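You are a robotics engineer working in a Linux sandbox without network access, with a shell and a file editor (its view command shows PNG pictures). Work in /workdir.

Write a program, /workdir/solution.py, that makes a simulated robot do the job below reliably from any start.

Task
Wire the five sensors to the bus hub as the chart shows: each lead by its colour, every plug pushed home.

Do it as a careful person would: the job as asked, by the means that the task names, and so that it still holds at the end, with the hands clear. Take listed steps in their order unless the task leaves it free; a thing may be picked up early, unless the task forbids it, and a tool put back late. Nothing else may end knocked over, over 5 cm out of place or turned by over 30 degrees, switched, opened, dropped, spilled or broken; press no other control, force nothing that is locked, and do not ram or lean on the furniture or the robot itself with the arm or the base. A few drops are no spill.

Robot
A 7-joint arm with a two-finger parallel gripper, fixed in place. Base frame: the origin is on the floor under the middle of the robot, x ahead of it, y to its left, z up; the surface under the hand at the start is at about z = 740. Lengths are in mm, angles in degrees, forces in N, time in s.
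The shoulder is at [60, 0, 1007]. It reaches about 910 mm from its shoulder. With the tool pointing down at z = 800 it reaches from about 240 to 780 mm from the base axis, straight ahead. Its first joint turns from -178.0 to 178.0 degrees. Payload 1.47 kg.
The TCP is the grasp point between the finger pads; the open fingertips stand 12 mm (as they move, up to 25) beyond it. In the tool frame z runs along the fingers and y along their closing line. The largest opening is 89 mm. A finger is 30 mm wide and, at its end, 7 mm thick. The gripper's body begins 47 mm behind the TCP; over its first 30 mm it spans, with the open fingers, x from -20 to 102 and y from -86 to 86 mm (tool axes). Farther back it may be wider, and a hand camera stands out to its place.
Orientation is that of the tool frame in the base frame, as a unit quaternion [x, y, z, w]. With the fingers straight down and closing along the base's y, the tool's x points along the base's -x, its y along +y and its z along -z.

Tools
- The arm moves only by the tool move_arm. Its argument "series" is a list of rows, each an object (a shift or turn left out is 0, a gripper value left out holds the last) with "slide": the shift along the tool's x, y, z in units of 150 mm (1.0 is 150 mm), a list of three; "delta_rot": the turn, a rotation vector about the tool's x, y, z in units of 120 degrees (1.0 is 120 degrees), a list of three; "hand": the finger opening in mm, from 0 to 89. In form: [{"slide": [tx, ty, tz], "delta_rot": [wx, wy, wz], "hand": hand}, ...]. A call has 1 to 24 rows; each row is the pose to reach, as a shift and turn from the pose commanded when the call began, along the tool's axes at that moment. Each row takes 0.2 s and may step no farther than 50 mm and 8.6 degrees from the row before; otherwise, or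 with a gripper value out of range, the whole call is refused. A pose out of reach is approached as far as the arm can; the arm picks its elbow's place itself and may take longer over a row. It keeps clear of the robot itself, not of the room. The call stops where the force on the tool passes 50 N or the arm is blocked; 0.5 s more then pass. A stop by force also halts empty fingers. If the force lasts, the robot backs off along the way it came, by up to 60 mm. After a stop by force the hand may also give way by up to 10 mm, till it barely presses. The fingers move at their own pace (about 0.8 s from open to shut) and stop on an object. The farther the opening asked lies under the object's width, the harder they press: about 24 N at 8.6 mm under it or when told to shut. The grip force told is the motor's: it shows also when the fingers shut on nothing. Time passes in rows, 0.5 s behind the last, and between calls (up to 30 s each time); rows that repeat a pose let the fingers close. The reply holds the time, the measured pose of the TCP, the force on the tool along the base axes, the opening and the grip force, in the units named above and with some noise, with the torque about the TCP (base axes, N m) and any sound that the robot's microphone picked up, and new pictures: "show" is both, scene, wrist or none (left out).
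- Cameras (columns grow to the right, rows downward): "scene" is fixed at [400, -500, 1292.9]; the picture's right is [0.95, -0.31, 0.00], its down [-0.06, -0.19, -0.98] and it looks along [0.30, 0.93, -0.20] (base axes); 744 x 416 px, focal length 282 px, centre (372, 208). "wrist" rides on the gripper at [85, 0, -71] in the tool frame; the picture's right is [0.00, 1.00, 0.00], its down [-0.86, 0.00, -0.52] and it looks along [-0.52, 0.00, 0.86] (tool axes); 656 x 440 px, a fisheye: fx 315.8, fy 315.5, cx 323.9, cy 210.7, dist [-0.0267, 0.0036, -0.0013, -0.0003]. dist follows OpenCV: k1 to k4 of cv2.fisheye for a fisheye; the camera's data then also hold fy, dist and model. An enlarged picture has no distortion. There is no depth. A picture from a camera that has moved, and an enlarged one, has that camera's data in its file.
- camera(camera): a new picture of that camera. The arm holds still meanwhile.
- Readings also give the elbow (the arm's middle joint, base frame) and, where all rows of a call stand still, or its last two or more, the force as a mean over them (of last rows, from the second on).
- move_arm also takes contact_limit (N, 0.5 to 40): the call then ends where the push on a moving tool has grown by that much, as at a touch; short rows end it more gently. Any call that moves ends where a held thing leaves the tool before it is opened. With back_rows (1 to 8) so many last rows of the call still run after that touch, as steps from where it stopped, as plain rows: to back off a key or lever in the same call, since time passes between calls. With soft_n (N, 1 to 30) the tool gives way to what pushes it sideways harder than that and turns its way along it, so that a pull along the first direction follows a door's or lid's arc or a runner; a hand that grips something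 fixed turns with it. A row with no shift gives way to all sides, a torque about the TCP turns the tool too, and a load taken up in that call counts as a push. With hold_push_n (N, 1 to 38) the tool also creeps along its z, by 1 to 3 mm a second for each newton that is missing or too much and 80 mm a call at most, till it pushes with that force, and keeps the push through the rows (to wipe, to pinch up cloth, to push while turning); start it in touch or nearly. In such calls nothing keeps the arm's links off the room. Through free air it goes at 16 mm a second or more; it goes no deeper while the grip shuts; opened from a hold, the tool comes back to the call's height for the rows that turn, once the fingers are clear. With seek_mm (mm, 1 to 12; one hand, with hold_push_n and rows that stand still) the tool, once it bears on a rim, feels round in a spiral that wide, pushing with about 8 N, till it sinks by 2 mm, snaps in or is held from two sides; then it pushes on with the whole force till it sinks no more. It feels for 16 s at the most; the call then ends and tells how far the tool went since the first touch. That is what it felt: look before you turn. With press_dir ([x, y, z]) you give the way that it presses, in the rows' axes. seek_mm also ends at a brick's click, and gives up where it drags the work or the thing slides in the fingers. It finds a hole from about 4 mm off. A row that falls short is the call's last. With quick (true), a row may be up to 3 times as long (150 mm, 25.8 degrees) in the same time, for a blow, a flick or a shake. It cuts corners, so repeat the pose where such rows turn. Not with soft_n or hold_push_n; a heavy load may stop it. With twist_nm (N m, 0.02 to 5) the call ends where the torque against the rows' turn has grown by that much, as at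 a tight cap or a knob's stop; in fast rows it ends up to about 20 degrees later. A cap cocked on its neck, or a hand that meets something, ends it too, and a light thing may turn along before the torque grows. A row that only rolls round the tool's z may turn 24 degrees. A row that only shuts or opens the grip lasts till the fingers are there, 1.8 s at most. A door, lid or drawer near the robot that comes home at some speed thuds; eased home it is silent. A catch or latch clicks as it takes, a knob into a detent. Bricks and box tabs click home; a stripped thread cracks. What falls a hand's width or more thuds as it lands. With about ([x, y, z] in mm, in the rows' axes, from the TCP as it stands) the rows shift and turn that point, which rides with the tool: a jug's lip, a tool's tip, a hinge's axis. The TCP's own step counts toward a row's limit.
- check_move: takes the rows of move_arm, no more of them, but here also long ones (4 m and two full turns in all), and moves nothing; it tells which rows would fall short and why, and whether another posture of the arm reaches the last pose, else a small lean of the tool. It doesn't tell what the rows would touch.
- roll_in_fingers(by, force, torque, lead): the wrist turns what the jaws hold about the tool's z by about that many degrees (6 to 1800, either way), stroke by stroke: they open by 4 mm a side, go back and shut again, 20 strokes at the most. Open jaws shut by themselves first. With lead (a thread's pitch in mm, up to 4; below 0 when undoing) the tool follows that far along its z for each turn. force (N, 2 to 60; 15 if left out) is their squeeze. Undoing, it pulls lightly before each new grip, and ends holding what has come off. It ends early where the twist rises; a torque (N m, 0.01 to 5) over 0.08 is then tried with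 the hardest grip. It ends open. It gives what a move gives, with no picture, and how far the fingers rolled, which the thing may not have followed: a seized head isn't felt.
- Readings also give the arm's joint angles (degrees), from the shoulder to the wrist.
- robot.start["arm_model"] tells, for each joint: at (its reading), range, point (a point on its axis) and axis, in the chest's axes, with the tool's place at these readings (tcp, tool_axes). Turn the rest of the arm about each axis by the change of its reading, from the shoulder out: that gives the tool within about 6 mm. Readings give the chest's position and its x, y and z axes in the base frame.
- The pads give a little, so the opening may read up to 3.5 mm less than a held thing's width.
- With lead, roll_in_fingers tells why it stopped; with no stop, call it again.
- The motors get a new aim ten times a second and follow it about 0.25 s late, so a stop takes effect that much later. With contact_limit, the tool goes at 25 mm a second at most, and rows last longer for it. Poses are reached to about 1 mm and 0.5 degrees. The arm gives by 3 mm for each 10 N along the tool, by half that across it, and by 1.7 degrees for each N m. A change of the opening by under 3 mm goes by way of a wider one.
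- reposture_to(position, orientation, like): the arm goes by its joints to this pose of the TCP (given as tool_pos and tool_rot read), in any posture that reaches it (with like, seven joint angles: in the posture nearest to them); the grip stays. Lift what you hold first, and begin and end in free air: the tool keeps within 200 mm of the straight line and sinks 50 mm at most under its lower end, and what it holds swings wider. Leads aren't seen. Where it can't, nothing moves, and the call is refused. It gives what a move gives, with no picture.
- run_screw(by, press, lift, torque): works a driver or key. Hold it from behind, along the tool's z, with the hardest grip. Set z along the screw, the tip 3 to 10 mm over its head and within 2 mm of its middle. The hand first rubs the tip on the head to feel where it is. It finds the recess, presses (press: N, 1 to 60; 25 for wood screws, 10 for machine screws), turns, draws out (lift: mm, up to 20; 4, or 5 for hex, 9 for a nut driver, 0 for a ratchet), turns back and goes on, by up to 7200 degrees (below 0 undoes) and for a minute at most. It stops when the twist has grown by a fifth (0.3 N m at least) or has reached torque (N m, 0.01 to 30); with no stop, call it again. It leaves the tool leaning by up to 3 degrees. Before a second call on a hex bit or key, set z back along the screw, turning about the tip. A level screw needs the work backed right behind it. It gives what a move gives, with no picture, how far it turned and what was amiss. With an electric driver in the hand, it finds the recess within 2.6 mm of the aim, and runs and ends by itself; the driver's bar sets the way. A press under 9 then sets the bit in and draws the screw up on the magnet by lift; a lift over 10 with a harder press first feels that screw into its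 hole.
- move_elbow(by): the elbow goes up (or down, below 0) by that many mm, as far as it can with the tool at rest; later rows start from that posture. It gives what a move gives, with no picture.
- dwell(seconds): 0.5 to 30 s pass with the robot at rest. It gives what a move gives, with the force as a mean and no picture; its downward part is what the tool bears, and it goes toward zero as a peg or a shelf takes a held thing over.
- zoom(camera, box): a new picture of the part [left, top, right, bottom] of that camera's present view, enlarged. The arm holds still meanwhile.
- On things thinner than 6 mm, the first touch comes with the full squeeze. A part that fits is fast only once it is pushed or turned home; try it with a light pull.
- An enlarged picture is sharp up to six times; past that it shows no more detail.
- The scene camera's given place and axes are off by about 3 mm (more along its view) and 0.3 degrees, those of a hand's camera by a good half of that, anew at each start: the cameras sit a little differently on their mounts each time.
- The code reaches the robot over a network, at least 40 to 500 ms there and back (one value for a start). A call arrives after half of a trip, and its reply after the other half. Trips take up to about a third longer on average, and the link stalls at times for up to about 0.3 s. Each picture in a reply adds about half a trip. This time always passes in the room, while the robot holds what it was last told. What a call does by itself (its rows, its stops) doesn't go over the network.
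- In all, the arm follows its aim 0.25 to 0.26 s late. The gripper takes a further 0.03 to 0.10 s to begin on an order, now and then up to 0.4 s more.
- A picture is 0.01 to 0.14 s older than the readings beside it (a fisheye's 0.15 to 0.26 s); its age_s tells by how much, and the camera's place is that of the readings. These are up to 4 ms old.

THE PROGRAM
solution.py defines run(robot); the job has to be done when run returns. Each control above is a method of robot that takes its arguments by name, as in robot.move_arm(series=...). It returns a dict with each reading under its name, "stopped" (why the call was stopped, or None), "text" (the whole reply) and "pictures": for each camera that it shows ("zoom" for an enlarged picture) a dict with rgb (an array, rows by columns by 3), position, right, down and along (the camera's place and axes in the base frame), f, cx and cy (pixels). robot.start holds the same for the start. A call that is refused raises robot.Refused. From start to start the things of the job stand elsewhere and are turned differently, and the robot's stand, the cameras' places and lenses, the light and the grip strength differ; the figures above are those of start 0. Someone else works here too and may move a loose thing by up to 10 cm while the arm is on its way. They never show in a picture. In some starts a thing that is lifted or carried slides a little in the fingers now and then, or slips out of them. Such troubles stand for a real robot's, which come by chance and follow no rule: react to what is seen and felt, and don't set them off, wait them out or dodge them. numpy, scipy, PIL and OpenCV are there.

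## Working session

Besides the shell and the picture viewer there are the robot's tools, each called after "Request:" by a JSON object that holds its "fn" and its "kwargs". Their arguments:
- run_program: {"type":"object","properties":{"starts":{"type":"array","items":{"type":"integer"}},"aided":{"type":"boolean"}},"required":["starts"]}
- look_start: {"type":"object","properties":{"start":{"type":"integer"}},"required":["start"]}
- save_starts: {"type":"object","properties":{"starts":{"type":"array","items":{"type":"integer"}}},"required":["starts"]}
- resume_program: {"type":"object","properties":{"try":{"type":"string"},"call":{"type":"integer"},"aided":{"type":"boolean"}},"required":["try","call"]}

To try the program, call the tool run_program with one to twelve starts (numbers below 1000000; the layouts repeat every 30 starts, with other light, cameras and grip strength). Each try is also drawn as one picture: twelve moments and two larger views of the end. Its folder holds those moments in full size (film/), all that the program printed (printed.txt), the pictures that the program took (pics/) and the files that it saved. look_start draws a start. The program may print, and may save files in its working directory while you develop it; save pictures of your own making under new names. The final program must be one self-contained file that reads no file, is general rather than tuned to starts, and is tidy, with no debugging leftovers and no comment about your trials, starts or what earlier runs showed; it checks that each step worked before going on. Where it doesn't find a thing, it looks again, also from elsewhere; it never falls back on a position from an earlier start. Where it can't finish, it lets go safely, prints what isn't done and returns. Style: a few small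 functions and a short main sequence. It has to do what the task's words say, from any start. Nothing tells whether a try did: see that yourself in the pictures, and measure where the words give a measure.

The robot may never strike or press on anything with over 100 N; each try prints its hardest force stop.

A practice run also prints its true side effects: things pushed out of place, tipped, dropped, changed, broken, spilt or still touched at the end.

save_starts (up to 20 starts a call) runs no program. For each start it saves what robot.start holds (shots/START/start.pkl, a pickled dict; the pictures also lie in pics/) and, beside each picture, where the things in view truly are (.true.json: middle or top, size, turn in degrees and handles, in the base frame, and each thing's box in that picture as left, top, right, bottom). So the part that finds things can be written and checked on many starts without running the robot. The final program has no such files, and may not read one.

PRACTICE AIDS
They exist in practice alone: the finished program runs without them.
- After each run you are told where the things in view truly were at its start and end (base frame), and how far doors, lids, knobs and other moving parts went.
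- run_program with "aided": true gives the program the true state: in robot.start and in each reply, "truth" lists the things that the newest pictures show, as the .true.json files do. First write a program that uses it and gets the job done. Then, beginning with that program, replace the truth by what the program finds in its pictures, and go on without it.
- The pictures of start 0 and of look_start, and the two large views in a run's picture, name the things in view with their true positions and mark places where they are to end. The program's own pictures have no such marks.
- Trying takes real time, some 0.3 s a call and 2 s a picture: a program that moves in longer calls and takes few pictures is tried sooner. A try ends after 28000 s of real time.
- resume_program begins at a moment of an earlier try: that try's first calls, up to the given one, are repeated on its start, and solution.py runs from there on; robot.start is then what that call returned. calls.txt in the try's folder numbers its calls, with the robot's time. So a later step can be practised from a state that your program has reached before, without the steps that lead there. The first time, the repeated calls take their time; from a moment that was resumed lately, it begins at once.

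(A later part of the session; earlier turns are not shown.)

Request:
{"fn": "run_program", "kwargs": {"starts": [93,94,95,97,99,108,114,116], "aided": true}}

```text
start 93: the program ran to its end; ended at 696 s after 420 calls; force stops 0; side effects: none; picture: runs/014_start93/film.png
truly, at the start (base frame, mm): red lead middle [405.0, 246.0, 742.0]; red plug middle [532.0, 274.0, 746.0], turned -88.0 degrees; red plug middle [533.0, 226.0, 746.0], turned -88.0 degrees; yellow lead middle [310.0, -38.0, 742.0]; yellow plug middle [439.0, -48.0, 746.0], turned -105.0 degrees; yellow plug middle [427.0, -94.0, 746.0], turned -105.0 degrees; green lead middle [348.0, 41.0, 742.0]; green plug middle [475.0, 70.0, 746.0], turned -88.0 degrees; green plug middle [476.0, 22.0, 746.0], turned -88.0 degrees; blue lead middle [378.0, 380.0, 742.0]; blue plug middle [507.0, 395.0, 746.0], turned -94.0 degrees; blue plug middle [504.0, 347.0, 746.0], turned -94.0 degrees; black lead middle [424.0, 172.0, 742.0]; black plug middle [554.0, 179.0, 746.0], turned -98.0 degrees; black plug middle [547.0, 131.0, 746.0], turned -98.0 degrees; knurled ring nut middle [345.0, 540.0, 746.0], turned -90.0 degrees
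truly, at the end (base frame, mm): red lead middle [453.0, 276.0, 754.0]; red plug middle [578.0, 310.0, 772.0], turned -90.0 degrees; red plug middle [578.0, 230.0, 772.0], turned -90.0 degrees; yellow lead middle [469.0, 68.0, 757.0]; yellow plug middle [578.0, 195.0, 772.0], turned -90.0 degrees; yellow plug middle [578.0, -60.0, 772.0], turned -90.0 degrees; green lead middle [463.0, 269.0, 757.0]; green plug middle [577.0, 380.0, 772.0], turned -90.0 degrees; green plug middle [578.0, 160.0, 772.0], turned -90.0 degrees; blue lead middle [470.0, -1.0, 756.0]; blue plug middle [578.0, 125.0, 772.0], turned -90.0 degrees; blue plug middle [578.0, -130.0, 772.0], turned -90.0 degrees; black lead middle [453.0, 51.0, 753.0]; black plug middle [578.0, 90.0, 772.0], turned -90.0 degrees; black plug middle [578.0, 10.0, 772.0], turned -90.0 degrees
All ten plugs are home.

start 94: the program ran to its end; ended at 975 s after 493 calls; force stops 1, the hardest at 50 N; side effects: none; picture: runs/014_start94/film.png
truly, at the start (base frame, mm): red lead middle [267.0, 273.0, 742.0]; red plug middle [298.0, 399.0, 746.0], turned -25.0 degrees; red plug middle [342.0, 378.0, 746.0], turned -25.0 degrees; yellow lead middle [529.0, 132.0, 742.0]; yellow plug middle [604.0, 238.0, 746.0], turned -46.0 degrees; yellow plug middle [638.0, 204.0, 746.0], turned -46.0 degrees; green lead middle [420.0, 241.0, 742.0]; green plug middle [498.0, 345.0, 746.0], turned -47.0 degrees; green plug middle [530.0, 310.0, 746.0], turned -47.0 degrees; blue lead middle [156.0, 406.0, 742.0]; blue plug middle [211.0, 523.0, 746.0], turned -36.0 degrees; blue plug middle [250.0, 495.0, 746.0], turned -36.0 degrees; black lead middle [337.0, 342.0, 743.0]; black plug middle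 [419.0, 441.0, 746.0], turned -52.0 degrees; black plug middle [449.0, 403.0, 746.0], turned -52.0 degrees; orange brush block middle [81.0, 612.0, 777.0], turned -45.0 degrees
truly, at the end (base frame, mm): red lead middle [302.0, 422.0, 754.0]; red plug middle [331.0, 557.0, 772.0], turned -45.0 degrees; red plug middle [387.0, 501.0, 772.0], turned -45.0 degrees; yellow lead middle [425.0, 310.0, 756.0]; yellow plug middle [412.0, 476.0, 772.0], turned -45.0 degrees; yellow plug middle [592.0, 296.0, 772.0], turned -45.0 degrees; green lead middle [281.0, 445.0, 755.0]; green plug middle [281.0, 607.0, 772.0], turned -45.0 degrees; green plug middle [437.0, 451.0, 772.0], turned -45.0 degrees; blue lead middle [475.0, 260.0, 755.0]; blue plug middle [462.0, 426.0, 772.0], turned -45.0 degrees; blue plug middle [642.0, 246.0, 772.0], turned -45.0 degrees; black lead middle [405.0, 341.0, 754.0]; black plug middle [486.0, 402.0, 772.0], turned -45.0 degrees; black plug middle [543.0, 345.0, 772.0], turned -45.0 degrees
All ten plugs are home.

start 95: the program ran to its end; ended at 2311 s after 1353 calls; force stops 0; side effects: none; picture: runs/014_start95/film.png
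truly, at the start (base frame, mm): red lead middle [207.0, 441.0, 743.0]; red plug middle [228.0, 569.0, 746.0], turned -22.0 degrees; red plug middle [274.0, 552.0, 746.0], turned -17.0 degrees; yellow lead middle [328.0, 207.0, 741.0]; yellow plug middle [378.0, 326.0, 746.0], turned -34.0 degrees; yellow plug middle [418.0, 300.0, 746.0], turned -34.0 degrees; green lead middle [321.0, 387.0, 742.0]; green plug middle [419.0, 472.0, 746.0], turned -60.0 degrees; green plug middle [443.0, 431.0, 746.0], turned -60.0 degrees; blue lead middle [77.0, 623.0, 742.0]; blue plug middle [137.0, 738.0, 746.0], turned -38.0 degrees; blue plug middle [175.0, 708.0, 746.0], turned -38.0 degrees; black lead middle [251.0, 478.0, 744.0]; black plug middle [343.0, 582.0, 746.0], turned -51.0 degrees; black plug middle [361.0, 527.0, 746.0], turned -43.0 degrees; knurled ring nut middle [-67.0, 697.0, 746.0], turned -45.0 degrees
truly, at the end (base frame, mm): red lead middle [260.0, 632.0, 756.0]; red plug middle [260.0, 698.0, 772.0], turned -45.0 degrees; red plug middle [242.0, 716.0, 746.0], turned 43.0 degrees; yellow lead middle [328.0, 207.0, 741.0]; yellow plug middle [378.0, 326.0, 746.0], turned -34.0 degrees; yellow plug middle [418.0, 300.0, 746.0], turned -34.0 degrees; green lead middle [248.0, 585.0, 754.0]; green plug middle [211.0, 748.0, 772.0], turned -44.0 degrees; green plug middle [366.0, 592.0, 772.0], turned -45.0 degrees; blue lead middle [404.0, 402.0, 755.0]; blue plug middle [391.0, 568.0, 772.0], turned -45.0 degrees; black lead middle [321.0, 543.0, 753.0]; black plug middle [307.0, 575.0, 756.0], turned 57.0 degrees; black plug middle [472.0, 486.0, 772.0], turned -46.0 degrees; orange brush block middle [11.0, 753.0, 777.0], turned -45.0 degrees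; brush stand middle [11.0, 753.0, 749.0], turned -45.0 degrees
Not done: red to 1, yellow to 2, yellow to D, black to 5

start 97: the program ran to its end; ended at 825 s after 454 calls; force stops 0; side effects: none; picture: runs/014_start97/film.png
truly, at the start (base frame, mm): red lead middle [285.0, 424.0, 742.0]; red plug middle [309.0, 552.0, 746.0], turned -21.0 degrees; red plug middle [354.0, 534.0, 746.0], turned -21.0 degrees; yellow lead middle [471.0, 220.0, 742.0]; yellow plug middle [558.0, 316.0, 746.0], turned -53.0 degrees; yellow plug middle [588.0, 278.0, 746.0], turned -53.0 degrees; green lead middle [258.0, 281.0, 742.0]; green plug middle [339.0, 383.0, 746.0], turned -49.0 degrees; green plug middle [370.0, 346.0, 746.0], turned -49.0 degrees; blue lead middle [159.0, 494.0, 742.0]; blue plug middle [191.0, 620.0, 746.0], turned -25.0 degrees; blue plug middle [235.0, 600.0, 746.0], turned -25.0 degrees; black lead middle [365.0, 362.0, 746.0]; black plug middle [379.0, 489.0, 746.0], turned -15.0 degrees; black plug middle [425.0, 476.0, 746.0], turned -15.0 degrees
truly, at the end (base frame, mm): red lead middle [271.0, 510.0, 753.0]; red plug middle [331.0, 628.0, 772.0], turned -45.0 degrees; red plug middle [387.0, 571.0, 772.0], turned -45.0 degrees; yellow lead middle [425.0, 381.0, 756.0]; yellow plug middle [412.0, 547.0, 772.0], turned -45.0 degrees; yellow plug middle [593.0, 366.0, 772.0], turned -45.0 degrees; green lead middle [280.0, 517.0, 756.0]; green plug middle [281.0, 677.0, 772.0], turned -45.0 degrees; green plug middle [437.0, 522.0, 772.0], turned -45.0 degrees; blue lead middle [476.0, 330.0, 757.0]; blue plug middle [462.0, 497.0, 772.0], turned -45.0 degrees; blue plug middle [642.0, 317.0, 772.0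], turned -45.0 degrees; black lead middle [458.0, 343.0, 760.0]; black plug middle [486.0, 472.0, 772.0], turned -45.0 degrees; black plug middle [543.0, 416.0, 772.0], turned -45.0 degrees
All ten plugs are home.

start 99: the program ran to its end; ended at 649 s after 397 calls; force stops 0; side effects: none; picture: runs/014_start99/film.png
truly, at the start (base frame, mm): red lead middle [279.0, 343.0, 742.0]; red plug middle [332.0, 464.0, 746.0], turned -32.0 degrees; red plug middle [366.0, 434.0, 746.0], turned -35.0 degrees; yellow lead middle [467.0, 204.0, 742.0]; yellow plug middle [566.0, 289.0, 746.0], turned -60.0 degrees; yellow plug middle [590.0, 247.0, 746.0], turned -60.0 degrees; green lead middle [320.0, 231.0, 742.0]; green plug middle [431.0, 298.0, 746.0], turned -69.0 degrees; green plug middle [448.0, 253.0, 746.0], turned -69.0 degrees; blue lead middle [144.0, 507.0, 742.0]; blue plug middle [226.0, 607.0, 746.0], turned -50.0 degrees; blue plug middle [257.0, 571.0, 746.0], turned -50.0 degrees; black lead middle [359.0, 311.0, 743.0]; black plug middle [460.0, 395.0, 746.0], turned -58.0 degrees; black plug middle [481.0, 352.0, 746.0], turned -66.0 degrees
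truly, at the end (base frame, mm): red lead middle [270.0, 441.0, 753.0]; red plug middle [331.0, 557.0, 772.0], turned -45.0 degrees; red plug middle [388.0, 501.0, 772.0], turned -45.0 degrees; yellow lead middle [425.0, 310.0, 757.0]; yellow plug middle [412.0, 476.0, 772.0], turned -45.0 degrees; yellow plug middle [592.0, 296.0, 772.0], turned -45.0 degrees; green lead middle [280.0, 446.0, 757.0]; green plug middle [281.0, 606.0, 772.0], turned -45.0 degrees; green plug middle [437.0, 451.0, 772.0], turned -45.0 degrees; blue lead middle [475.0, 260.0, 757.0]; blue plug middle [462.0, 426.0, 772.0], turned -45.0 degrees; blue plug middle [642.0, 246.0, 772.0], turned -45.0 degrees; black lead middle [430.0, 281.0, 753.0]; black plug middle [487.0, 402.0, 772.0], turned -45.0 degrees; black plug middle [543.0, 345.0, 772.0], turned -45.0 degrees
All ten plugs are home.

start 108: the program ran to its end; ended at 946 s after 517 calls; force stops 0; side effects: none; picture: runs/014_start108/film.png
truly, at the start (base frame, mm): red lead middle [155.0, 404.0, 742.0]; red plug middle [261.0, 479.0, 746.0], turned -65.0 degrees; red plug middle [281.0, 436.0, 746.0], turned -65.0 degrees; yellow lead middle [525.0, 119.0, 742.0]; yellow plug middle [550.0, 247.0, 746.0], turned -22.0 degrees; yellow plug middle [595.0, 229.0, 746.0], turned -22.0 degrees; green lead middle [225.0, 276.0, 742.0]; green plug middle [322.0, 362.0, 746.0], turned -59.0 degrees; green plug middle [347.0, 320.0, 746.0], turned -59.0 degrees; blue lead middle [79.0, 559.0, 742.0]; blue plug middle [189.0, 628.0, 746.0], turned -68.0 degrees; blue plug middle [206.0, 584.0, 746.0], turned -68.0 degrees; black lead middle [342.0, 346.0, 743.0]; black plug middle [436.0, 416.0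, 746.0], turned -46.0 degrees; black plug middle [470.0, 382.0, 746.0], turned -46.0 degrees
truly, at the end (base frame, mm): red lead middle [237.0, 474.0, 753.0]; red plug middle [296.0, 592.0, 772.0], turned -45.0 degrees; red plug middle [352.0, 536.0, 772.0], turned -45.0 degrees; yellow lead middle [390.0, 345.0, 757.0]; yellow plug middle [377.0, 511.0, 772.0], turned -45.0 degrees; yellow plug middle [557.0, 331.0, 772.0], turned -45.0 degrees; green lead middle [295.0, 473.0, 760.0]; green plug middle [246.0, 642.0, 772.0], turned -44.0 degrees; green plug middle [402.0, 486.0, 772.0], turned -45.0 degrees; blue lead middle [440.0, 296.0, 755.0]; blue plug middle [426.0, 462.0, 772.0], turned -45.0 degrees; blue plug middle [607.0, 281.0, 772.0], turned -45.0 degrees; black lead middle [376.0, 414.0, 759.0]; black plug middle [451.0, 437.0, 772.0], turned -45.0 degrees; black plug middle [507.0, 381.0, 772.0], turned -46.0 degrees
All ten plugs are home.

start 114: the program ran to its end; ended at 805 s after 480 calls; force stops 0; side effects: none; picture: runs/014_start114/film.png
truly, at the start (base frame, mm): red lead middle [209.0, 392.0, 742.0]; red plug middle [260.0, 511.0, 746.0], turned -34.0 degrees; red plug middle [299.0, 484.0, 746.0], turned -34.0 degrees; yellow lead middle [326.0, 226.0, 742.0]; yellow plug middle [383.0, 343.0, 746.0], turned -37.0 degrees; yellow plug middle [422.0, 314.0, 746.0], turned -37.0 degrees; green lead middle [427.0, 280.0, 743.0]; green plug middle [484.0, 396.0, 746.0], turned -37.0 degrees; green plug middle [522.0, 367.0, 746.0], turned -37.0 degrees; blue lead middle [61.0, 602.0, 742.0]; blue plug middle [170.0, 672.0, 746.0], turned -68.0 degrees; blue plug middle [188.0, 628.0, 746.0],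 turned -68.0 degrees; black lead middle [342.0, 427.0, 742.0]; black plug middle [345.0, 557.0, 746.0], turned -12.0 degrees; black plug middle [392.0, 547.0, 746.0], turned -12.0 degrees
truly, at the end (base frame, mm): red lead middle [238.0, 543.0, 754.0]; red plug middle [295.0, 663.0, 772.0], turned -45.0 degrees; red plug middle [352.0, 607.0, 772.0], turned -45.0 degrees; yellow lead middle [388.0, 419.0, 755.0]; yellow plug middle [377.0, 582.0, 772.0], turned -45.0 degrees; yellow plug middle [557.0, 402.0, 772.0], turned -45.0 degrees; green lead middle [278.0, 539.0, 759.0]; green plug middle [246.0, 712.0, 772.0], turned -45.0 degrees; green plug middle [402.0, 557.0, 772.0], turned -45.0 degrees; blue lead middle [439.0, 367.0, 757.0]; blue plug middle [426.0, 532.0, 772.0], turned -45.0 degrees; blue plug middle [606.0, 352.0, 772.0], turned -45.0 degrees; black lead middle [376.0, 414.0, 754.0]; black plug middle [451.0, 508.0, 772.0], turned -45.0 degrees; black plug middle [508.0, 451.0, 772.0], turned -45.0 degrees
All ten plugs are home.

start 116: the program ran to its end; ended at 921 s after 476 calls; force stops 0; side effects: none; picture: runs/014_start116/film.png
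truly, at the start (base frame, mm): red lead middle [173.0, 433.0, 742.0]; red plug middle [215.0, 555.0, 746.0], turned -30.0 degrees; red plug middle [257.0, 532.0, 746.0], turned -30.0 degrees; yellow lead middle [343.0, 189.0, 743.0]; yellow plug middle [407.0, 301.0, 746.0], turned -38.0 degrees; yellow plug middle [444.0, 271.0, 746.0], turned -39.0 degrees; green lead middle [385.0, 279.0, 742.0]; green plug middle [421.0, 390.0, 746.0], turned -40.0 degrees; green plug middle [473.0, 388.0, 746.0], turned -28.0 degrees; blue lead middle [59.0, 627.0, 742.0]; blue plug middle [164.0, 703.0, 746.0], turned -65.0 degrees; blue plug middle [185.0, 660.0, 746.0], turned -65.0 degrees; black lead middle [272.0, 360.0, 742.0]; black plug middle [291.0, 488.0, 746.0], turned -19.0 degrees; black plug middle [337.0, 472.0, 746.0], turned -19.0 degrees
truly, at the end (base frame, mm): red lead middle [206.0, 506.0, 753.0]; red plug middle [260.0, 628.0, 772.0], turned -45.0 degrees; red plug middle [317.0, 571.0, 772.0], turned -45.0 degrees; yellow lead middle [377.0, 435.0, 773.0]; yellow plug middle [342.0, 547.0, 772.0], turned 135.0 degrees; yellow plug middle [522.0, 366.0, 772.0], turned -46.0 degrees; green lead middle [278.0, 512.0, 767.0]; green plug middle [211.0, 677.0, 772.0], turned -44.0 degrees; green plug middle [366.0, 522.0, 772.0], turned -45.0 degrees; blue lead middle [416.0, 373.0, 764.0]; blue plug middle [391.0, 497.0, 772.0], turned -45.0 degrees; blue plug middle [571.0, 317.0, 772.0], turned -45.0 degrees; black lead middle [336.0, 421.0, 757.0]; black plug middle [416.0, 472.0, 772.0], turned -45.0 degrees; black plug middle [472.0, 416.0, 772.0], turned -46.0 degrees
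All ten plugs are home.
```

```bash
cd /workdir && ls && cat mk.sh && wc -l src/*.py && cat src/10_head.py src/20_arm.py src/30_rail.py
```

```text
base.py
cam.py
cl.py
col.npy
d_plan.py
ex1.py
ex2.py
ex3.py
ex4.py
ex5.py
ex6.py
ex7.py
ex8.py
exbase.py
kin.py
lay.pkl
lay.py
lg.py
lg.sh
lib.py
lp.py
mk.sh
mont.py
old_60_plan.py
ortho.py
pics
runs
shots
solution.py
src
src_v1
start0
t_cal.py
t_chart.py
t_col.py
t_fit.py
t_lay.py
t_plan.py
t_port.py
t_rail.py
t_see.py
tr.py
uniq.py
v
vm.py
#!/bin/sh
cat src/10_head.py src/00_dbg.py src/[2-8]*.py "$@" > solution.py
   26 src/00_dbg.py
  104 src/10_head.py
   85 src/20_arm.py
  130 src/30_rail.py
  149 src/40_see.py
  135 src/60_plan.py
  176 src/70_hand.py
  154 src/80_job.py
  959 total
"""Wire the five sensors to the bus hub as the chart behind the rail shows."""
from collections import namedtuple

import cv2
import numpy as np
from scipy import ndimage
from scipy.optimize import least_squares
from scipy.spatial.transform import Rotation as Rot

UP = np.array([0.0, 0.0, 1.0])
SHOULDER = np.array([60.0, 0.0, 1007.0])
NOMINAL_BENCH = 740.0

# The rail: each port's place along it from port 3, and the heights over the bench (mm).
PORTS = dict(zip("AB12345CDE", (-220, -150, -70, -35, 0, 35, 70, 150, 220, 290)))
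PORT_HEIGHT, LABEL_HEIGHT, LABEL_BACK = 32.0, 55.9, 17.2

# A plug: a square body with a pin. Its place is the middle of the body's front face.
BODY_WIDTH, BODY_LENGTH, PIN_LENGTH = 12.0, 28.0, 14.0
HUES = {"red": 27, "yellow": 85, "green": 177, "blue": 241}
COLOURS = (*HUES, "black")

# The chart draws the rail to scale; the middle of the row of wires under its boxes, by the rail.
CHART_WIRES, CHART_LEAN, CHART_SCALE = (35, -161, 202), 28, 0.68

# The fingers, nearly shut: how far they stand beyond the TCP, and half their width.
FINGER_REACH, FINGER_HALF = 24.5, 15.0
AJAR, NARROW = 22.0, 15.0
CAMERA_MOUNT = np.array([85.0, 0.0, -71.0])

# From where the bench is looked over: along the rail, out from it, and the hand's turn.
SURVEY_VIEWS = ((-110, 150, 180), (180, 150, 180), (35, 210, 180), (-270, 200, 200), (320, 200, 160))
MOST_MOVES = 26


def ahead(heading):
    return np.array([np.cos(np.radians(heading)), np.sin(np.radians(heading)), 0.0])


def rightward(heading):
    return ahead(heading - 90)


def heading_of(vector):
    return np.degrees(np.arctan2(vector[1], vector[0]))


def wrap(angle):
    return (angle + 180) % 360 - 180


def tool_axes(heading, pitch=0.0):
    """Fingers down with the camera facing along heading; pitch leans the fingertips forward."""
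    down = np.column_stack([-ahead(heading), -rightward(heading), -UP])
    return Rot.from_rotvec(rightward(heading) * pitch, degrees=True).as_matrix() @ down


# ---------------------------------------------------------------- camera geometry

def camera_axes(cam):
    return np.array([cam["right"], cam["down"], cam["along"]], float)


def remounted(cam, error):
    """The picture with its camera shifted (mm) and turned (degrees) in the camera's own axes."""
    axes = camera_axes(cam)
    right, down, along = Rot.from_rotvec(error[3:], degrees=True).as_matrix() @ axes
    return dict(cam, position=cam["position"] + error[:3] @ axes, right=right, down=down, along=along)


def project(cam, points):
    x, y, z = np.moveaxis((np.asarray(points, float) - cam["position"]) @ camera_axes(cam).T, -1, 0)
    if cam.get("model") == "fisheye":
        radius = np.hypot(x, y) + 1e-9
        angle = np.arctan2(radius, z)
        scale = angle * np.polyval([*cam["dist"][::-1], 1], angle ** 2) / radius
    else:
        scale = 1 / np.maximum(z, 1e-3)
    return np.stack([cam["cx"] + cam["f"] * x * scale, cam["cy"] + cam.get("fy", cam["f"]) * y * scale], -1)


def grid(origin, across, up, xs, ys):
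    return origin + xs[None, :, None] * across + ys[:, None, None] * up


def sample(cam, image, points):
    """The image's values at a grid of points in the room."""
    uv = project(cam, points).astype(np.float32)
    return cv2.remap(image, uv[..., 0], uv[..., 1], cv2.INTER_LINEAR, borderMode=cv2.BORDER_REPLICATE)


def unhidden(cam, points):
    """Whether points show in a whole hand picture, clear of its rim and of the open gripper."""
    u, v = np.moveaxis(project(cam, points) - [cam["cx"], cam["cy"]], -1, 0)
    return (v > 4 - cam["cy"]) & (np.hypot(u, v) < 305) & ((v < 22) | (v < 110) & (abs(u) > 175))


def log_grey(cam):
    return np.log(cam["rgb"].mean(2).astype(np.float32) + 25)


def blur(image, sigma):
    return cv2.GaussianBlur(np.asarray(image, np.float32), (0, 0), sigma)


# ---------------------------------------------------------------- the arm

class Arm:
    """Moves the tool to poses in the base frame and takes pictures with the hand's camera."""

    def __init__(self, robot):
        self.robot = robot
        self.mount_error = np.zeros(6)
        self.heard = ""
        self.note(robot.start)

    def note(self, reply):
        self.reply = reply
        self.pos = np.array(reply["tool_pos"], float)
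        self.axes = Rot.from_quat(reply["tool_rot"]).as_matrix()
        self.force = np.array(reply.get("mean force", reply["ft_force"]), float)
        self.opening = reply["opening"]
        self.heard += " ".join(line for line in reply["text"].splitlines() if line.startswith("heard"))
        dbg_reply(self)  #DBG

    def rows(self, poses, step=45.0, turn=8.0):
        """Rows that lead from the present pose through the poses along straight lines."""
        rows, pos, axes = [], self.pos, self.axes
        for next_pos, next_axes in poses:
            spin = Rot.from_matrix(axes.T @ next_axes).as_rotvec()
            count = int(max(np.linalg.norm(next_pos - pos) / step, np.degrees(np.linalg.norm(spin)) / turn)) + 1
            for part in np.arange(1, count + 1) / count:
                slide = self.axes.T @ (pos + part * (next_pos - pos) - self.pos)
                rot = Rot.from_matrix(self.axes.T @ axes) * Rot.from_rotvec(part * spin)
                rows.append({"slide": (slide / 150).tolist(), "delta_rot": (rot.as_rotvec(degrees=True) / 120).tolist()})
            pos, axes = next_pos, next_axes
        return rows

    def go(self, pos, axes=None, hand=None, step=45.0, rest=1, **options):
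        """One straight move; true unless it was stopped."""
        axes = self.axes if axes is None else axes
        for _ in range(6):
            rows = self.rows([(pos, axes)], step)
            series = (rows + rows[-1:] * rest)[:24]
            if hand is not None:
                series = [dict(row, hand=hand) for row in series]
            self.note(self.robot.move_arm(series=series, **options))
            if self.reply["stopped"] or len(rows) + rest <= 24:
                break
        return not self.reply["stopped"]

    def settle(self, pos, axes, within=0.5):
        """Correct the pose until the readings agree with it."""
        for _ in range(4):
            turn = np.degrees(Rot.from_matrix(self.axes.T @ axes).magnitude())
            if np.linalg.norm(pos - self.pos) < within and turn < within:
                break
            self.go(pos, axes)

    def grip(self, opening):
        self.note(self.robot.move_arm(series=[{"hand": opening}] * 2))

    def look(self):
        self.note(self.robot.dwell(seconds=0.5))
        return dbg_pic(self, remounted(self.robot.camera(camera="wrist")["pictures"]["wrist"], self.mount_error))

    def zoom(self, cam, middle, half):
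        """An enlarged picture of the part of the present view about a pixel."""
        size = np.array(cam["rgb"].shape[1::-1])
        middle = np.clip(middle, half, size - half)
        box = np.r_[middle - half, middle + half].astype(int).tolist()
        return dbg_pic(self, remounted(self.robot.zoom(camera="wrist", box=box)["pictures"]["zoom"], self.mount_error))

    def travel(self, pos, axes):
        """Take the empty hand through free air to a pose, by the joints and with the elbow up."""
        bearing = heading_of(pos - SHOULDER)
        like = [bearing, 20, 0, 100, 0, 65, wrap(bearing - heading_of(axes[:, 1]) + 270)]
        try:
            self.note(self.robot.reposture_to(position=pos.tolist(), like=like,
                                              orientation=Rot.from_matrix(axes).as_quat().tolist()))
        except self.robot.Refused as why:
            dbg('refused', why)  #DBG
            return False
        return not self.reply["stopped"]


def stretch(pos, axes):
    """How far the wrist is from the shoulder."""
    return np.linalg.norm(pos - 247 * axes[:, 2] - SHOULDER)

# ---------------------------------------------------------------- the rail

class Rail:
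    """The rail's pose: port 3's mouth, and the heading in which plugs go in."""

    def __init__(self, origin, heading):
        self.origin, self.heading = np.array(origin, float), heading
        self.inward, self.along = ahead(heading), rightward(heading)
        self.bench = self.origin[2] - PORT_HEIGHT

    def at(self, along, out, height):
        """The point so far along the rail, out from its face and over the bench."""
        return self.origin + along * self.along - out * self.inward + (height - PORT_HEIGHT) * UP

    def local(self, point):
        offset = point - self.origin
        return np.array([offset @ self.along, -offset @ self.inward, offset[2] + PORT_HEIGHT])

    def port(self, name):
        return self.at(PORTS[name], 0, PORT_HEIGHT)

    def label(self, name):
        return self.at(PORTS[name], -LABEL_BACK, LABEL_HEIGHT)


def spot_rail(cam):
    """The best match for the row of white labels on top of the rail, and its score."""
    res = 2.5
    along, back = np.meshgrid(np.arange(-240, 310, res), np.arange(-15, 16, res))
    pattern = np.where(abs(along) < 92, 0.2, 0.35)
    for name, place in PORTS.items():
        if name.isalpha():
            pattern[abs(along - place) < 23] = 0.5
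        pattern[(abs(along - place) < 11) & (abs(back) < 11)] = 0.85
    pattern = blur(pattern, 1) - blur(pattern, 5)
    grey, found = log_grey(cam), []
    xs, ys = np.arange(-650, 650, res), np.arange(350, 850, res)
    facing = heading_of(cam["position"] + 150 * ahead(heading_of(cam["along"])))
    for heading in np.arange(facing - 60, facing + 60, 2.0):
        points = grid((NOMINAL_BENCH + LABEL_HEIGHT) * UP, rightward(heading), ahead(heading), xs, ys)
        top = sample(cam, grey, points)
        top = blur(top, 1) - blur(top, 5)
        energy = cv2.matchTemplate(top * top, np.ones_like(pattern), cv2.TM_CCORR) + 0.002 * pattern.size
        match = cv2.matchTemplate(top, pattern, cv2.TM_CCORR) / np.sqrt(energy) / np.linalg.norm(pattern)
        _, score, _, (x, y) = cv2.minMaxLoc(match)
        mouth = points[y + 6, x + 96] - LABEL_BACK * ahead(heading) + (PORT_HEIGHT - LABEL_HEIGHT) * UP
        found.append((score, Rail(mouth, heading)))
    return max(found, key=lambda item: item[0])


def mark_offset(cam, grey, centre, across, up, is_ring, search):
    """Where a port's ring or its top label truly lies near centre, or None."""
    res = 0.4
    half = 27 if is_ring else 35
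    x, y = np.meshgrid(*[np.arange(-half, half + 1) * res] * 2)
    size = np.hypot(x, y) if is_ring else np.maximum(abs(x), abs(y))
    shape = (size < 7.5) - 0.7 * (size < 2.4) if is_ring else (size < 11) - 0.3 * (size < 7)
    reach = int(search / res)
    span = np.arange(-half - reach, half + reach + 1) * res
    match = cv2.matchTemplate(sample(cam, grey, grid(centre, across, up, span, span)), blur(shape, 1.5),
                              cv2.TM_CCOEFF_NORMED)
    _, score, _, (i, j) = cv2.minMaxLoc(match)
    if score < 0.65 or min(i, j) == 0 or max(i, j) == 2 * reach:
        return None
    dx, dy = (0.5 * (a - c) / (a - 2 * b + c - 1e-9) for a, b, c in (match[j, i - 1:i + 2], match[j - 1:j + 2, i]))
    return centre + res * ((i + dx - reach) * across + (j + dy - reach) * up)


def fit_rail(views, rail):
    """Fit the rail's pose and the camera's mounting error to the marks; also gives how many agree."""
    state = np.r_[rail.origin, rail.heading, np.zeros(6)]
    agree = 0
    for search, kinds in ((14, [Rail.label]), (4, [Rail.label, Rail.port]), (2, [Rail.label, Rail.port])):
        seen = []
        for index, view in enumerate(views):
            cam, grey = remounted(view, state[4:]), log_grey(view)
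            for kind in kinds:
                up = UP if kind is Rail.port else rail.inward
                for name in PORTS:
                    if unhidden(cam, kind(rail, name)):
                        point = mark_offset(cam, grey, kind(rail, name), rail.along, up, kind is Rail.port, search)
                        if point is not None:
                            seen.append((index, kind, name, project(cam, point)))
        if len(seen) < 12:
            return rail, state[4:], 0

        def misfit(x):
            cams, guess = [remounted(view, x[4:]) for view in views], Rail(x[:3], x[3])
            pixels = [project(cams[index], kind(guess, name)) - uv for index, kind, name, uv in seen]
            return np.r_[np.ravel(pixels) / 0.3, x[4:] / [1.5, 1.5, 2.5, 0.17, 0.17, 0.17]]

        fit = least_squares(misfit, state, loss="soft_l1")
        state, rail = fit.x, Rail(fit.x[:3], fit.x[3])
        agree = np.sum(np.hypot(*fit.fun[:-6].reshape(-1, 2).T) < 4)
    dbg('rail', np.round(state, 2).tolist(), agree, len(seen), 'rms', (0.3 * np.sqrt((fit.fun[:-6] ** 2).mean())).round(2))  #DBG
    return rail, state[4:], agree


def view_from(arm, rail, along, out, height, turn=0.0, pitch=0.0):
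    """A picture from a pose by the rail, turned a little where the last joint would be at its end."""
    pos = rail.at(along, out, height)
    twist = wrap(rail.heading + turn - heading_of(pos - SHOULDER))
    arm.travel(pos, tool_axes(rail.heading + turn + np.copysign(max(0, 10 - abs(twist)), twist), pitch))
    return arm.look()


def find_rail(arm):
    """Look round for the rail, then measure it, and the camera's mounting, from close by."""
    bearing = heading_of(arm.pos - SHOULDER)
    for turn in (None, 0, -35, 35, -70, 70, -105, 105):
        if turn is not None:
            arm.travel(460 * ahead(bearing + turn) + (NOMINAL_BENCH + 310) * UP, tool_axes(bearing + turn - 15))
        score, rail = spot_rail(arm.look())
        dbg('spot', turn, score, rail.origin, rail.heading)  #DBG
        if score < 0.45:
            continue
        views = [view_from(arm, rail, 35, 85, 270)]
        score, rail = spot_rail(views[0])
        dbg('spot again', score, rail.origin, rail.heading)  #DBG
        if score < 0.45:
            continue
        for pose in ((-90, 60, 135, 20, 15), (30, 110, 150, -10, 30), (170, 50, 135, -35, 10),
                     (140, 30, 150, 180, -5), (-60, 30, 150, 180, -5)):
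            views.append(view_from(arm, rail, *pose))
        rail, error, agree = fit_rail(views, rail)
        if agree >= 30:
            arm.mount_error = error
            return rail
    return None
```

```bash
cd /workdir && cat src/40_see.py src/60_plan.py
```

```text
# ---------------------------------------------------------------- colours, the chart and the plugs

Plug = namedtuple("Plug", "score middle heading")


def colour_maps(cam, distance):
    """How strongly each pixel shows each colour (0 to 1), against the pale ground about so far away."""
    image = np.log(blur(cam["rgb"], 0.6) + 12)
    span = int(20 * cam["f"] / distance) * 2 + 1
    ground = cv2.morphologyEx(blur(image, 1), cv2.MORPH_CLOSE, np.ones((span, span)))
    red, green, blue = np.moveaxis(image - ground, -1, 0)
    chroma = (red - green) + 1j * ((red + green) / 2 - blue)
    maps = {}
    for colour, hue in HUES.items():
        turned = chroma * np.exp(-1j * np.radians(hue))
        maps[colour] = turned.real - 1.2 * abs(turned.imag) - 0.05
    maps["black"] = -(red + green + blue) / 3 - 0.2 - 3 * np.maximum(np.max(list(maps.values()), 0) - 0.08, 0)
    return {colour: np.clip(shown / 0.55, 0, 1).astype(np.float32) for colour, shown in maps.items()}


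def edge_map(cam):
    """Where a picture has sharp edges (0 to 1): things, but not their soft shadows."""
    image = np.log(blur(cam["rgb"], 0.8) + 12)
    return np.clip((cv2.morphologyEx(image, cv2.MORPH_GRADIENT, np.ones((3, 3))).max(2) - 0.14) / 0.15, 0, 1)


def chart_wires(cam, rail):
    """Each colour's two ports, left one first, by the wires under the chart's boxes; None if unclear."""
    up = UP * np.cos(np.radians(CHART_LEAN)) + rail.inward * np.sin(np.radians(CHART_LEAN))
    row = rail.at(*CHART_WIRES)
    maps = colour_maps(cam, np.linalg.norm(row - cam["position"]))
    maps["black"] *= 0.5
    places = CHART_SCALE * (np.array(list(PORTS.values())) - CHART_WIRES[0])
    wires = np.array([[sample(cam, maps[colour], grid(row, rail.along, up, places + shift, np.arange(-5, 6.0))).mean(0)
                       for colour in COLOURS] for shift in np.arange(-12, 12.5, 0.5)])
    wires = ndimage.maximum_filter1d(wires, 5, axis=0)[wires.sum((1, 2)).argmax()]
    dbg('wires', np.sort(wires, 0)[-1].min(), np.sort(wires, 0)[-2].max())  #DBG
    chart = [[port for port, shown in zip(PORTS, wires.T) if shown.argmax() == lead and shown.max() > 0.25]
             for lead in range(len(COLOURS))]
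    return chart if all(sorted(map(str.isdigit, ports)) == [False, True] for ports in chart) else None


def read_chart(arm, rail):
    for pose in ((35, 80, 290, 0, 55), (35, 110, 260, 0, 65), (35, 50, 320, 0, 45)):
        cam = view_from(arm, rail, *pose)
        middle = project(cam, rail.at(*CHART_WIRES))
        chart = chart_wires(arm.zoom(cam, middle, (185, 70)), rail) or chart_wires(cam, rail)
        if chart:
            return chart
    return None


def plug_outline(x, y, smear):
    """A plug's picture about its body's middle (x to its right, y to its pin), seen with its top shifted by smear."""
    inside = np.maximum(abs(x) - np.interp(y, (-26, -14), (2, 4)), y)
    for part in (-1, -0.5, 0, 0.5, 1):
        body = np.maximum(abs(x - part * smear[0]) - BODY_WIDTH / 2, abs(y - part * smear[1]) - BODY_LENGTH / 2)
        inside = np.minimum(inside, body)
    return np.clip(0.5 - inside / 1.5, 0, 1).astype(np.float32)


def match_plug(cam, shown, middle, headings, reach, res, part=(-42, 32)):
    """The best fit of (a part of) a plug's outline to a colour map, within reach of middle."""
    xs, ys = np.arange(-13, 13.1, res), np.arange(part[0], part[1] + 0.1, res)
    steps = np.arange(-reach, reach + 0.1, res)
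    sight = middle - cam["position"]
    best = Plug(0.0, middle, headings[0])
    for heading in headings:
        across, forward = rightward(heading), ahead(heading)
        outline = plug_outline(*np.meshgrid(xs, ys), np.array([across, forward]) @ sight / sight[2] * BODY_WIDTH / 2)
        points = grid(middle, across, forward, xs[0] - reach + res * np.arange(len(xs) + len(steps) - 1),
                      ys[0] - reach + res * np.arange(len(ys) + len(steps) - 1))
        patch = sample(cam, shown, points)
        _, score, _, (i, j) = cv2.minMaxLoc(cv2.matchTemplate(patch, outline, cv2.TM_CCOEFF_NORMED))
        if score > best.score and np.average(patch[j:j + len(ys), i:i + len(xs)], weights=outline) > 0.25:
            best = Plug(score, middle + steps[i] * across + steps[j] * forward, heading)
    return best


def paint_out(cam, shown, middle, heading, size):
    """Clear a box in the room, of this length, width and height, from a colour map."""
    corners = (np.array(list(np.ndindex(2, 2, 2))) - 0.5) * size @ [ahead(heading), rightward(heading), UP]
    cv2.fillConvexPoly(shown, cv2.convexHull(project(cam, middle + corners).round().astype(np.int32)), 0)


def trace_cable(cam, shown, plug, steps):
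    """Points along a plug's cable in steps of 8 mm, each with the heading toward the plug."""
    point, heading, trace = plug.middle - 26 * ahead(plug.heading) - 2 * UP, plug.heading, []
    for _ in range(steps):
        turns = np.arange(-21, 22, 3)
        rays = point - np.array([ahead(heading + turn) for turn in turns])[:, None] * np.arange(4, 17, 2)[:, None]
        best = np.argmax(sample(cam, shown, rays).mean(1) - abs(turns) / 150)
        point, heading = rays[best, 2], heading + 0.7 * turns[best]
        trace.append((point, heading))
    return trace


def doubt(cam, shown, plug):
    """How much less a match is worth for being no wider than a cable, or for having no cable."""
    flanks = grid(plug.middle, rightward(plug.heading), ahead(plug.heading), np.array([-4.5, 4.5]), np.arange(-11, 12.0))
    across = np.array([point + np.outer([-7, 0, 7], rightward(heading))
                       for point, heading in trace_cable(cam, shown, plug, 9)])
    left, cable, right = sample(cam, shown, across).T
    return (max(0.45 - sample(cam, shown, flanks).mean(0).min(), 0)
            + 1.5 * np.clip(0.2 - np.median(cable - np.minimum(left, right)), 0, 0.2))


def loose_plugs(cam, shown, rail, region, res):
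    """The plugs of one colour map that lie on the bench in a region (left, right, near, far)."""
    shown, found = shown.copy(), []
    for along in range(-250, 330, 20):
        paint_out(cam, shown, rail.at(along, -45, 28), rail.heading, (92, 22, 58))
        paint_out(cam, shown, rail.at(along, 0, 2), rail.heading, (18, 22, 4))
    points = grid(rail.at(0, 0, BODY_WIDTH / 2), rail.along, -rail.inward,
                  np.arange(*region[:2], 2.0), np.arange(*region[2:], 2.0))
    open_view = unhidden(cam, points)
    for _ in range(8):
        bulk = blur(sample(cam, shown, points) * open_view, 2.8)
        if bulk.max() < 0.3:
            break
        peak = points[np.unravel_index(bulk.argmax(), bulk.shape)]
        plug = match_plug(cam, shown, peak, np.arange(0, 360, 12), 9, 1.5)
        plug = match_plug(cam, shown, plug.middle, plug.heading + np.arange(-9, 9.1, 3), 9, 1.0)
        plug = match_plug(cam, shown, plug.middle, plug.heading + np.arange(-3, 3.1, 1), 2, res)
        plug = plug._replace(score=plug.score - doubt(cam, shown, plug))
        if plug.score > 0.62:
            found.append(plug)
            paint_out(cam, shown, plug.middle, plug.heading, (BODY_LENGTH, BODY_WIDTH, BODY_WIDTH - 2))
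        else:
            open_view &= np.linalg.norm(points - peak, axis=-1) > 14
    return found


def plug_at_port(cam, shown, rail, port):
    """How far the plug in a port stands out from home, by its body's rear end; None if there is none."""
    middle = rail.at(PORTS[port], BODY_LENGTH / 2 + 5, PORT_HEIGHT)
    plug = match_plug(cam, shown, middle, [rail.heading], 8, 0.5, part=(-32, -4))
    along, out, _ = rail.local(plug.middle)
    dbg('port', port, plug.score, along - PORTS[port], out - BODY_LENGTH / 2)  #DBG
    return out - BODY_LENGTH / 2 if plug.score > 0.65 and abs(along - PORTS[port]) < 3 else None


def distinct(plugs):
    kept = []
    for plug in sorted(plugs, key=lambda plug: -plug.score):
        if all(np.linalg.norm(plug.middle - other.middle) > 10 for other in kept):
            kept.append(plug)
    return kept

# ---------------------------------------------------------------- the order of the moves
# A plug's place is a complex number here: its middle along the rail + 1j * out from the rail's face.
# Arrays run over (state, lead, end); "laid" counts when each end was last laid, so what lies on top.

Plan = namedtuple("Plan", "cost ends laid moves")
LEG = 220.0
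SEATED_OUT = BODY_LENGTH / 2
RESTS = np.array([along + 1j * out for along in (-255, -185, -110, -50, 0, 50, 110, 185, 255) for out in (52, 105)])


def leg_lines(ends, laid):
    """Each plug and its cable as far as the bend of the lead's V, as a line through five points."""
    span = ends[..., 1:] - ends[..., :1]
    slant = np.angle(np.where(span.real < 0, -span, span))
    rolled = np.where(laid.any(-1, keepdims=True), 0.55 * slant, 0)
    depth = np.sqrt(np.maximum(LEG ** 2 - abs(span) ** 2 / 4, 60 ** 2))
    depth = 1 / np.hypot(np.cos(rolled) / depth, np.sin(rolled) / LEG)
    bend = ends[..., :1] + span / 2 + np.exp(1j * (slant - rolled)) * (1j * depth + [-22, 22])
    knee = np.where(ends.imag == SEATED_OUT, ends + 70j, (ends + bend) / 2)
    t = np.array([-0.08, 0.12, 0.35, 0.6, 1.0])
    return (np.stack([ends, knee, bend], -1) @ [(1 - t) ** 2, 2 * t * (1 - t), t ** 2]).astype(np.complex64)


def gaps(points, starts, stops):
    offset = (points - starts) / (stops - starts + 1e-3)
    return abs(stops - starts) * abs(offset - np.clip(offset.real, 0, 1))


def crowding(ends, lines, lead, end):
    """The cost of what lies in the fingers' way at a plug: seated plugs and their raised cables most."""
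    seated = (ends.imag == SEATED_OUT)[..., None]
    clear, weight = np.where(seated, (37, 34, 30, 22), (32, 22, 22, 22)), np.where(seated, (10, 8, 5, 2), (4, 1, 1, 1))
    gap = gaps(lines[:, lead, end, :2].mean(-1)[:, None, None, None], lines[..., :-1], lines[..., 1:])
    cost = (weight * np.clip((clear - gap) / 12, 0, 1)).max(-1)
    return cost.sum((1, 2)) - cost[:, lead, end]


def hooking(lines, laid, lead, end):
    """How much other leads hold a plug's cable down: most where they cross it near the plug."""
    start, stop = lines[:, lead, end, 1, None, None], lines[:, lead, end, -1, None, None]
    near, far = (lines[..., 1] - start) / (stop - start), (lines[..., -1] - start) / (stop - start)
    crossing = near.real + (far.real - near.real) * near.imag / (near.imag - far.imag + 1e-6)
    above = (near.imag * far.imag < 0) & (crossing > -0.1) & (laid >= laid[:, lead, end, None, None])
    above[:, lead] = False
    return (above * np.clip(1 - crossing, 0, 1)).sum((1, 2))


def relaid(ends, laid, lead):
    """The order after a lead is moved: its legs come on top, unless others hold them down."""
    lines, after = leg_lines(ends, laid), laid.copy()
    for end in (0, 1):
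        held = hooking(lines, laid, lead, end) > 0.35
        after[:, lead, end] = np.where(held, laid[:, lead, end] + 0.01, laid.max((1, 2)) + 1)
    return after


def sweeping(ends, before, after, lead, end):
    """The cost of the loose plugs that a lead's trailing leg and its bend run into."""
    pivot = ends[:, lead, 1 - end, None, None]
    old, new = before[:, lead, 1 - end, -1, None, None], after[:, lead, 1 - end, -1, None, None]
    lever = ends - pivot + 1e-3
    old_angle, new_angle = np.angle((old - pivot) / lever), np.angle((new - pivot) / lever)
    pushed = (old_angle * new_angle < 0) & (abs(old_angle - new_angle) < 2) & (abs(lever) < LEG + 15)
    cost = pushed * np.minimum(1 + abs(lever * new_angle) / 20, 4) + np.clip((70 - gaps(ends, old, new)) / 30, 0, 1.5)
    cost[:, lead] = 0
    return (cost * (ends.imag != SEATED_OUT)).sum((1, 2))


def stretching(ends, lead, end, goal):
    span = (goal - ends[:, lead, 1 - end]) * (2 * end - 1)
    return (np.maximum(abs(span) - 300, 0) / 45) ** 2 + 6 * (span.real < 0.4 * abs(span))


def move_cost(ends, laid, lead, end, goals):
    """The cost of a plug's move from each state to each of the goals."""
    lines = leg_lines(ends, laid)
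    state = np.repeat(np.arange(len(ends)), len(goals))
    moved, goal = ends[state], np.tile(goals, len(ends))
    moved[:, lead, end] = goal
    after = leg_lines(moved, relaid(ends, laid, lead)[state])
    travel = abs(goal - ends[state, lead, end])
    hooked = hooking(lines, laid, lead, end)[state] * (0.3 + travel / 60)
    cost = (1 + crowding(ends, lines, lead, end)[state] + stretching(moved, lead, end, goal) + hooked
            + sweeping(moved, lines[state], after, lead, end)
            + (goal.imag != SEATED_OUT) * (0.7 + hooked + 5 * (travel < 25) + crowding(moved, after, lead, end)))
    return cost.reshape(len(ends), len(goals))


def outlook(ends, laid, ports):
    """A guess at how troublesome the moves are that are left."""
    lines, cost = leg_lines(ends, laid), 0
    for lead, end in np.ndindex(ports.shape):
        travel = abs(ports[lead, end] - ends[:, lead, end])
        cost = cost + (travel > 0) * (crowding(ends, lines, lead, end) + hooking(lines, laid, lead, end) * travel / 60
                                      + np.minimum(stretching(ends, lead, end, ports[lead, end]), 1.3))
    return cost


def next_plans(plans, ports, to_port):
    """The plans that are one move longer: to a plug's port, or to one of the best rests."""
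    ends, laid = np.array([plan.ends for plan in plans]), np.array([plan.laid for plan in plans])
    for lead, end in np.ndindex(ports.shape):
        loose, order = np.flatnonzero(ends[:, lead, end] != ports[lead, end]), relaid(ends, laid, lead)
        goals = np.array([ports[lead, end]]) if to_port else RESTS
        for state, costs in zip(loose, move_cost(ends[loose], laid[loose], lead, end, goals)):
            for choice in np.argsort(costs)[:7]:
                plan, moved = plans[state], ends[state].copy()
                moved[lead, end] = goals[choice]
                yield Plan(plan.cost + costs[choice], moved, order[state], plan.moves + [(lead, end, goals[choice])])


def best_plans(plans, ports, width=120):
    """The most promising plans, with room for different sets of filled ports."""
    ends, laid = np.array([plan.ends for plan in plans]), np.array([plan.laid for plan in plans])
    kinds, kept = {}, []
    for index in np.argsort([plan.cost for plan in plans] + outlook(ends, laid, ports)):
        alike = kinds.setdefault((ends[index] == ports).tobytes(), set())
        if len(alike) < width / 6 and ends[index].tobytes() not in alike:
            alike.add(ends[index].tobytes())
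            kept.append(plans[index])
    return kept[:width]


def plan_moves(ends, laid, ports):
    """Beam search for the cheapest list of (lead, end, goal) that brings every plug to its port."""
    plans = [Plan(0.0, ends, laid, [])]
    for _ in range(np.sum(ends != ports)):
        seated = list(next_plans(plans, ports, True))
        for _ in range(2):
            plans = best_plans(list(next_plans(plans, ports, False)), ports)
            seated += next_plans(plans, ports, True)
        plans = best_plans(seated, ports)
    dbg('plan', round(plans[0].cost, 1), len(plans[0].moves), ' '.join(f"{COLOURS[l][:3]}{'LR'[e]}" + (f"({g.real:.0f},{g.imag:.0f})" if g.imag != 14 else '') for l, e, g in plans[0].moves))  #DBG
    return plans[0].moves
```

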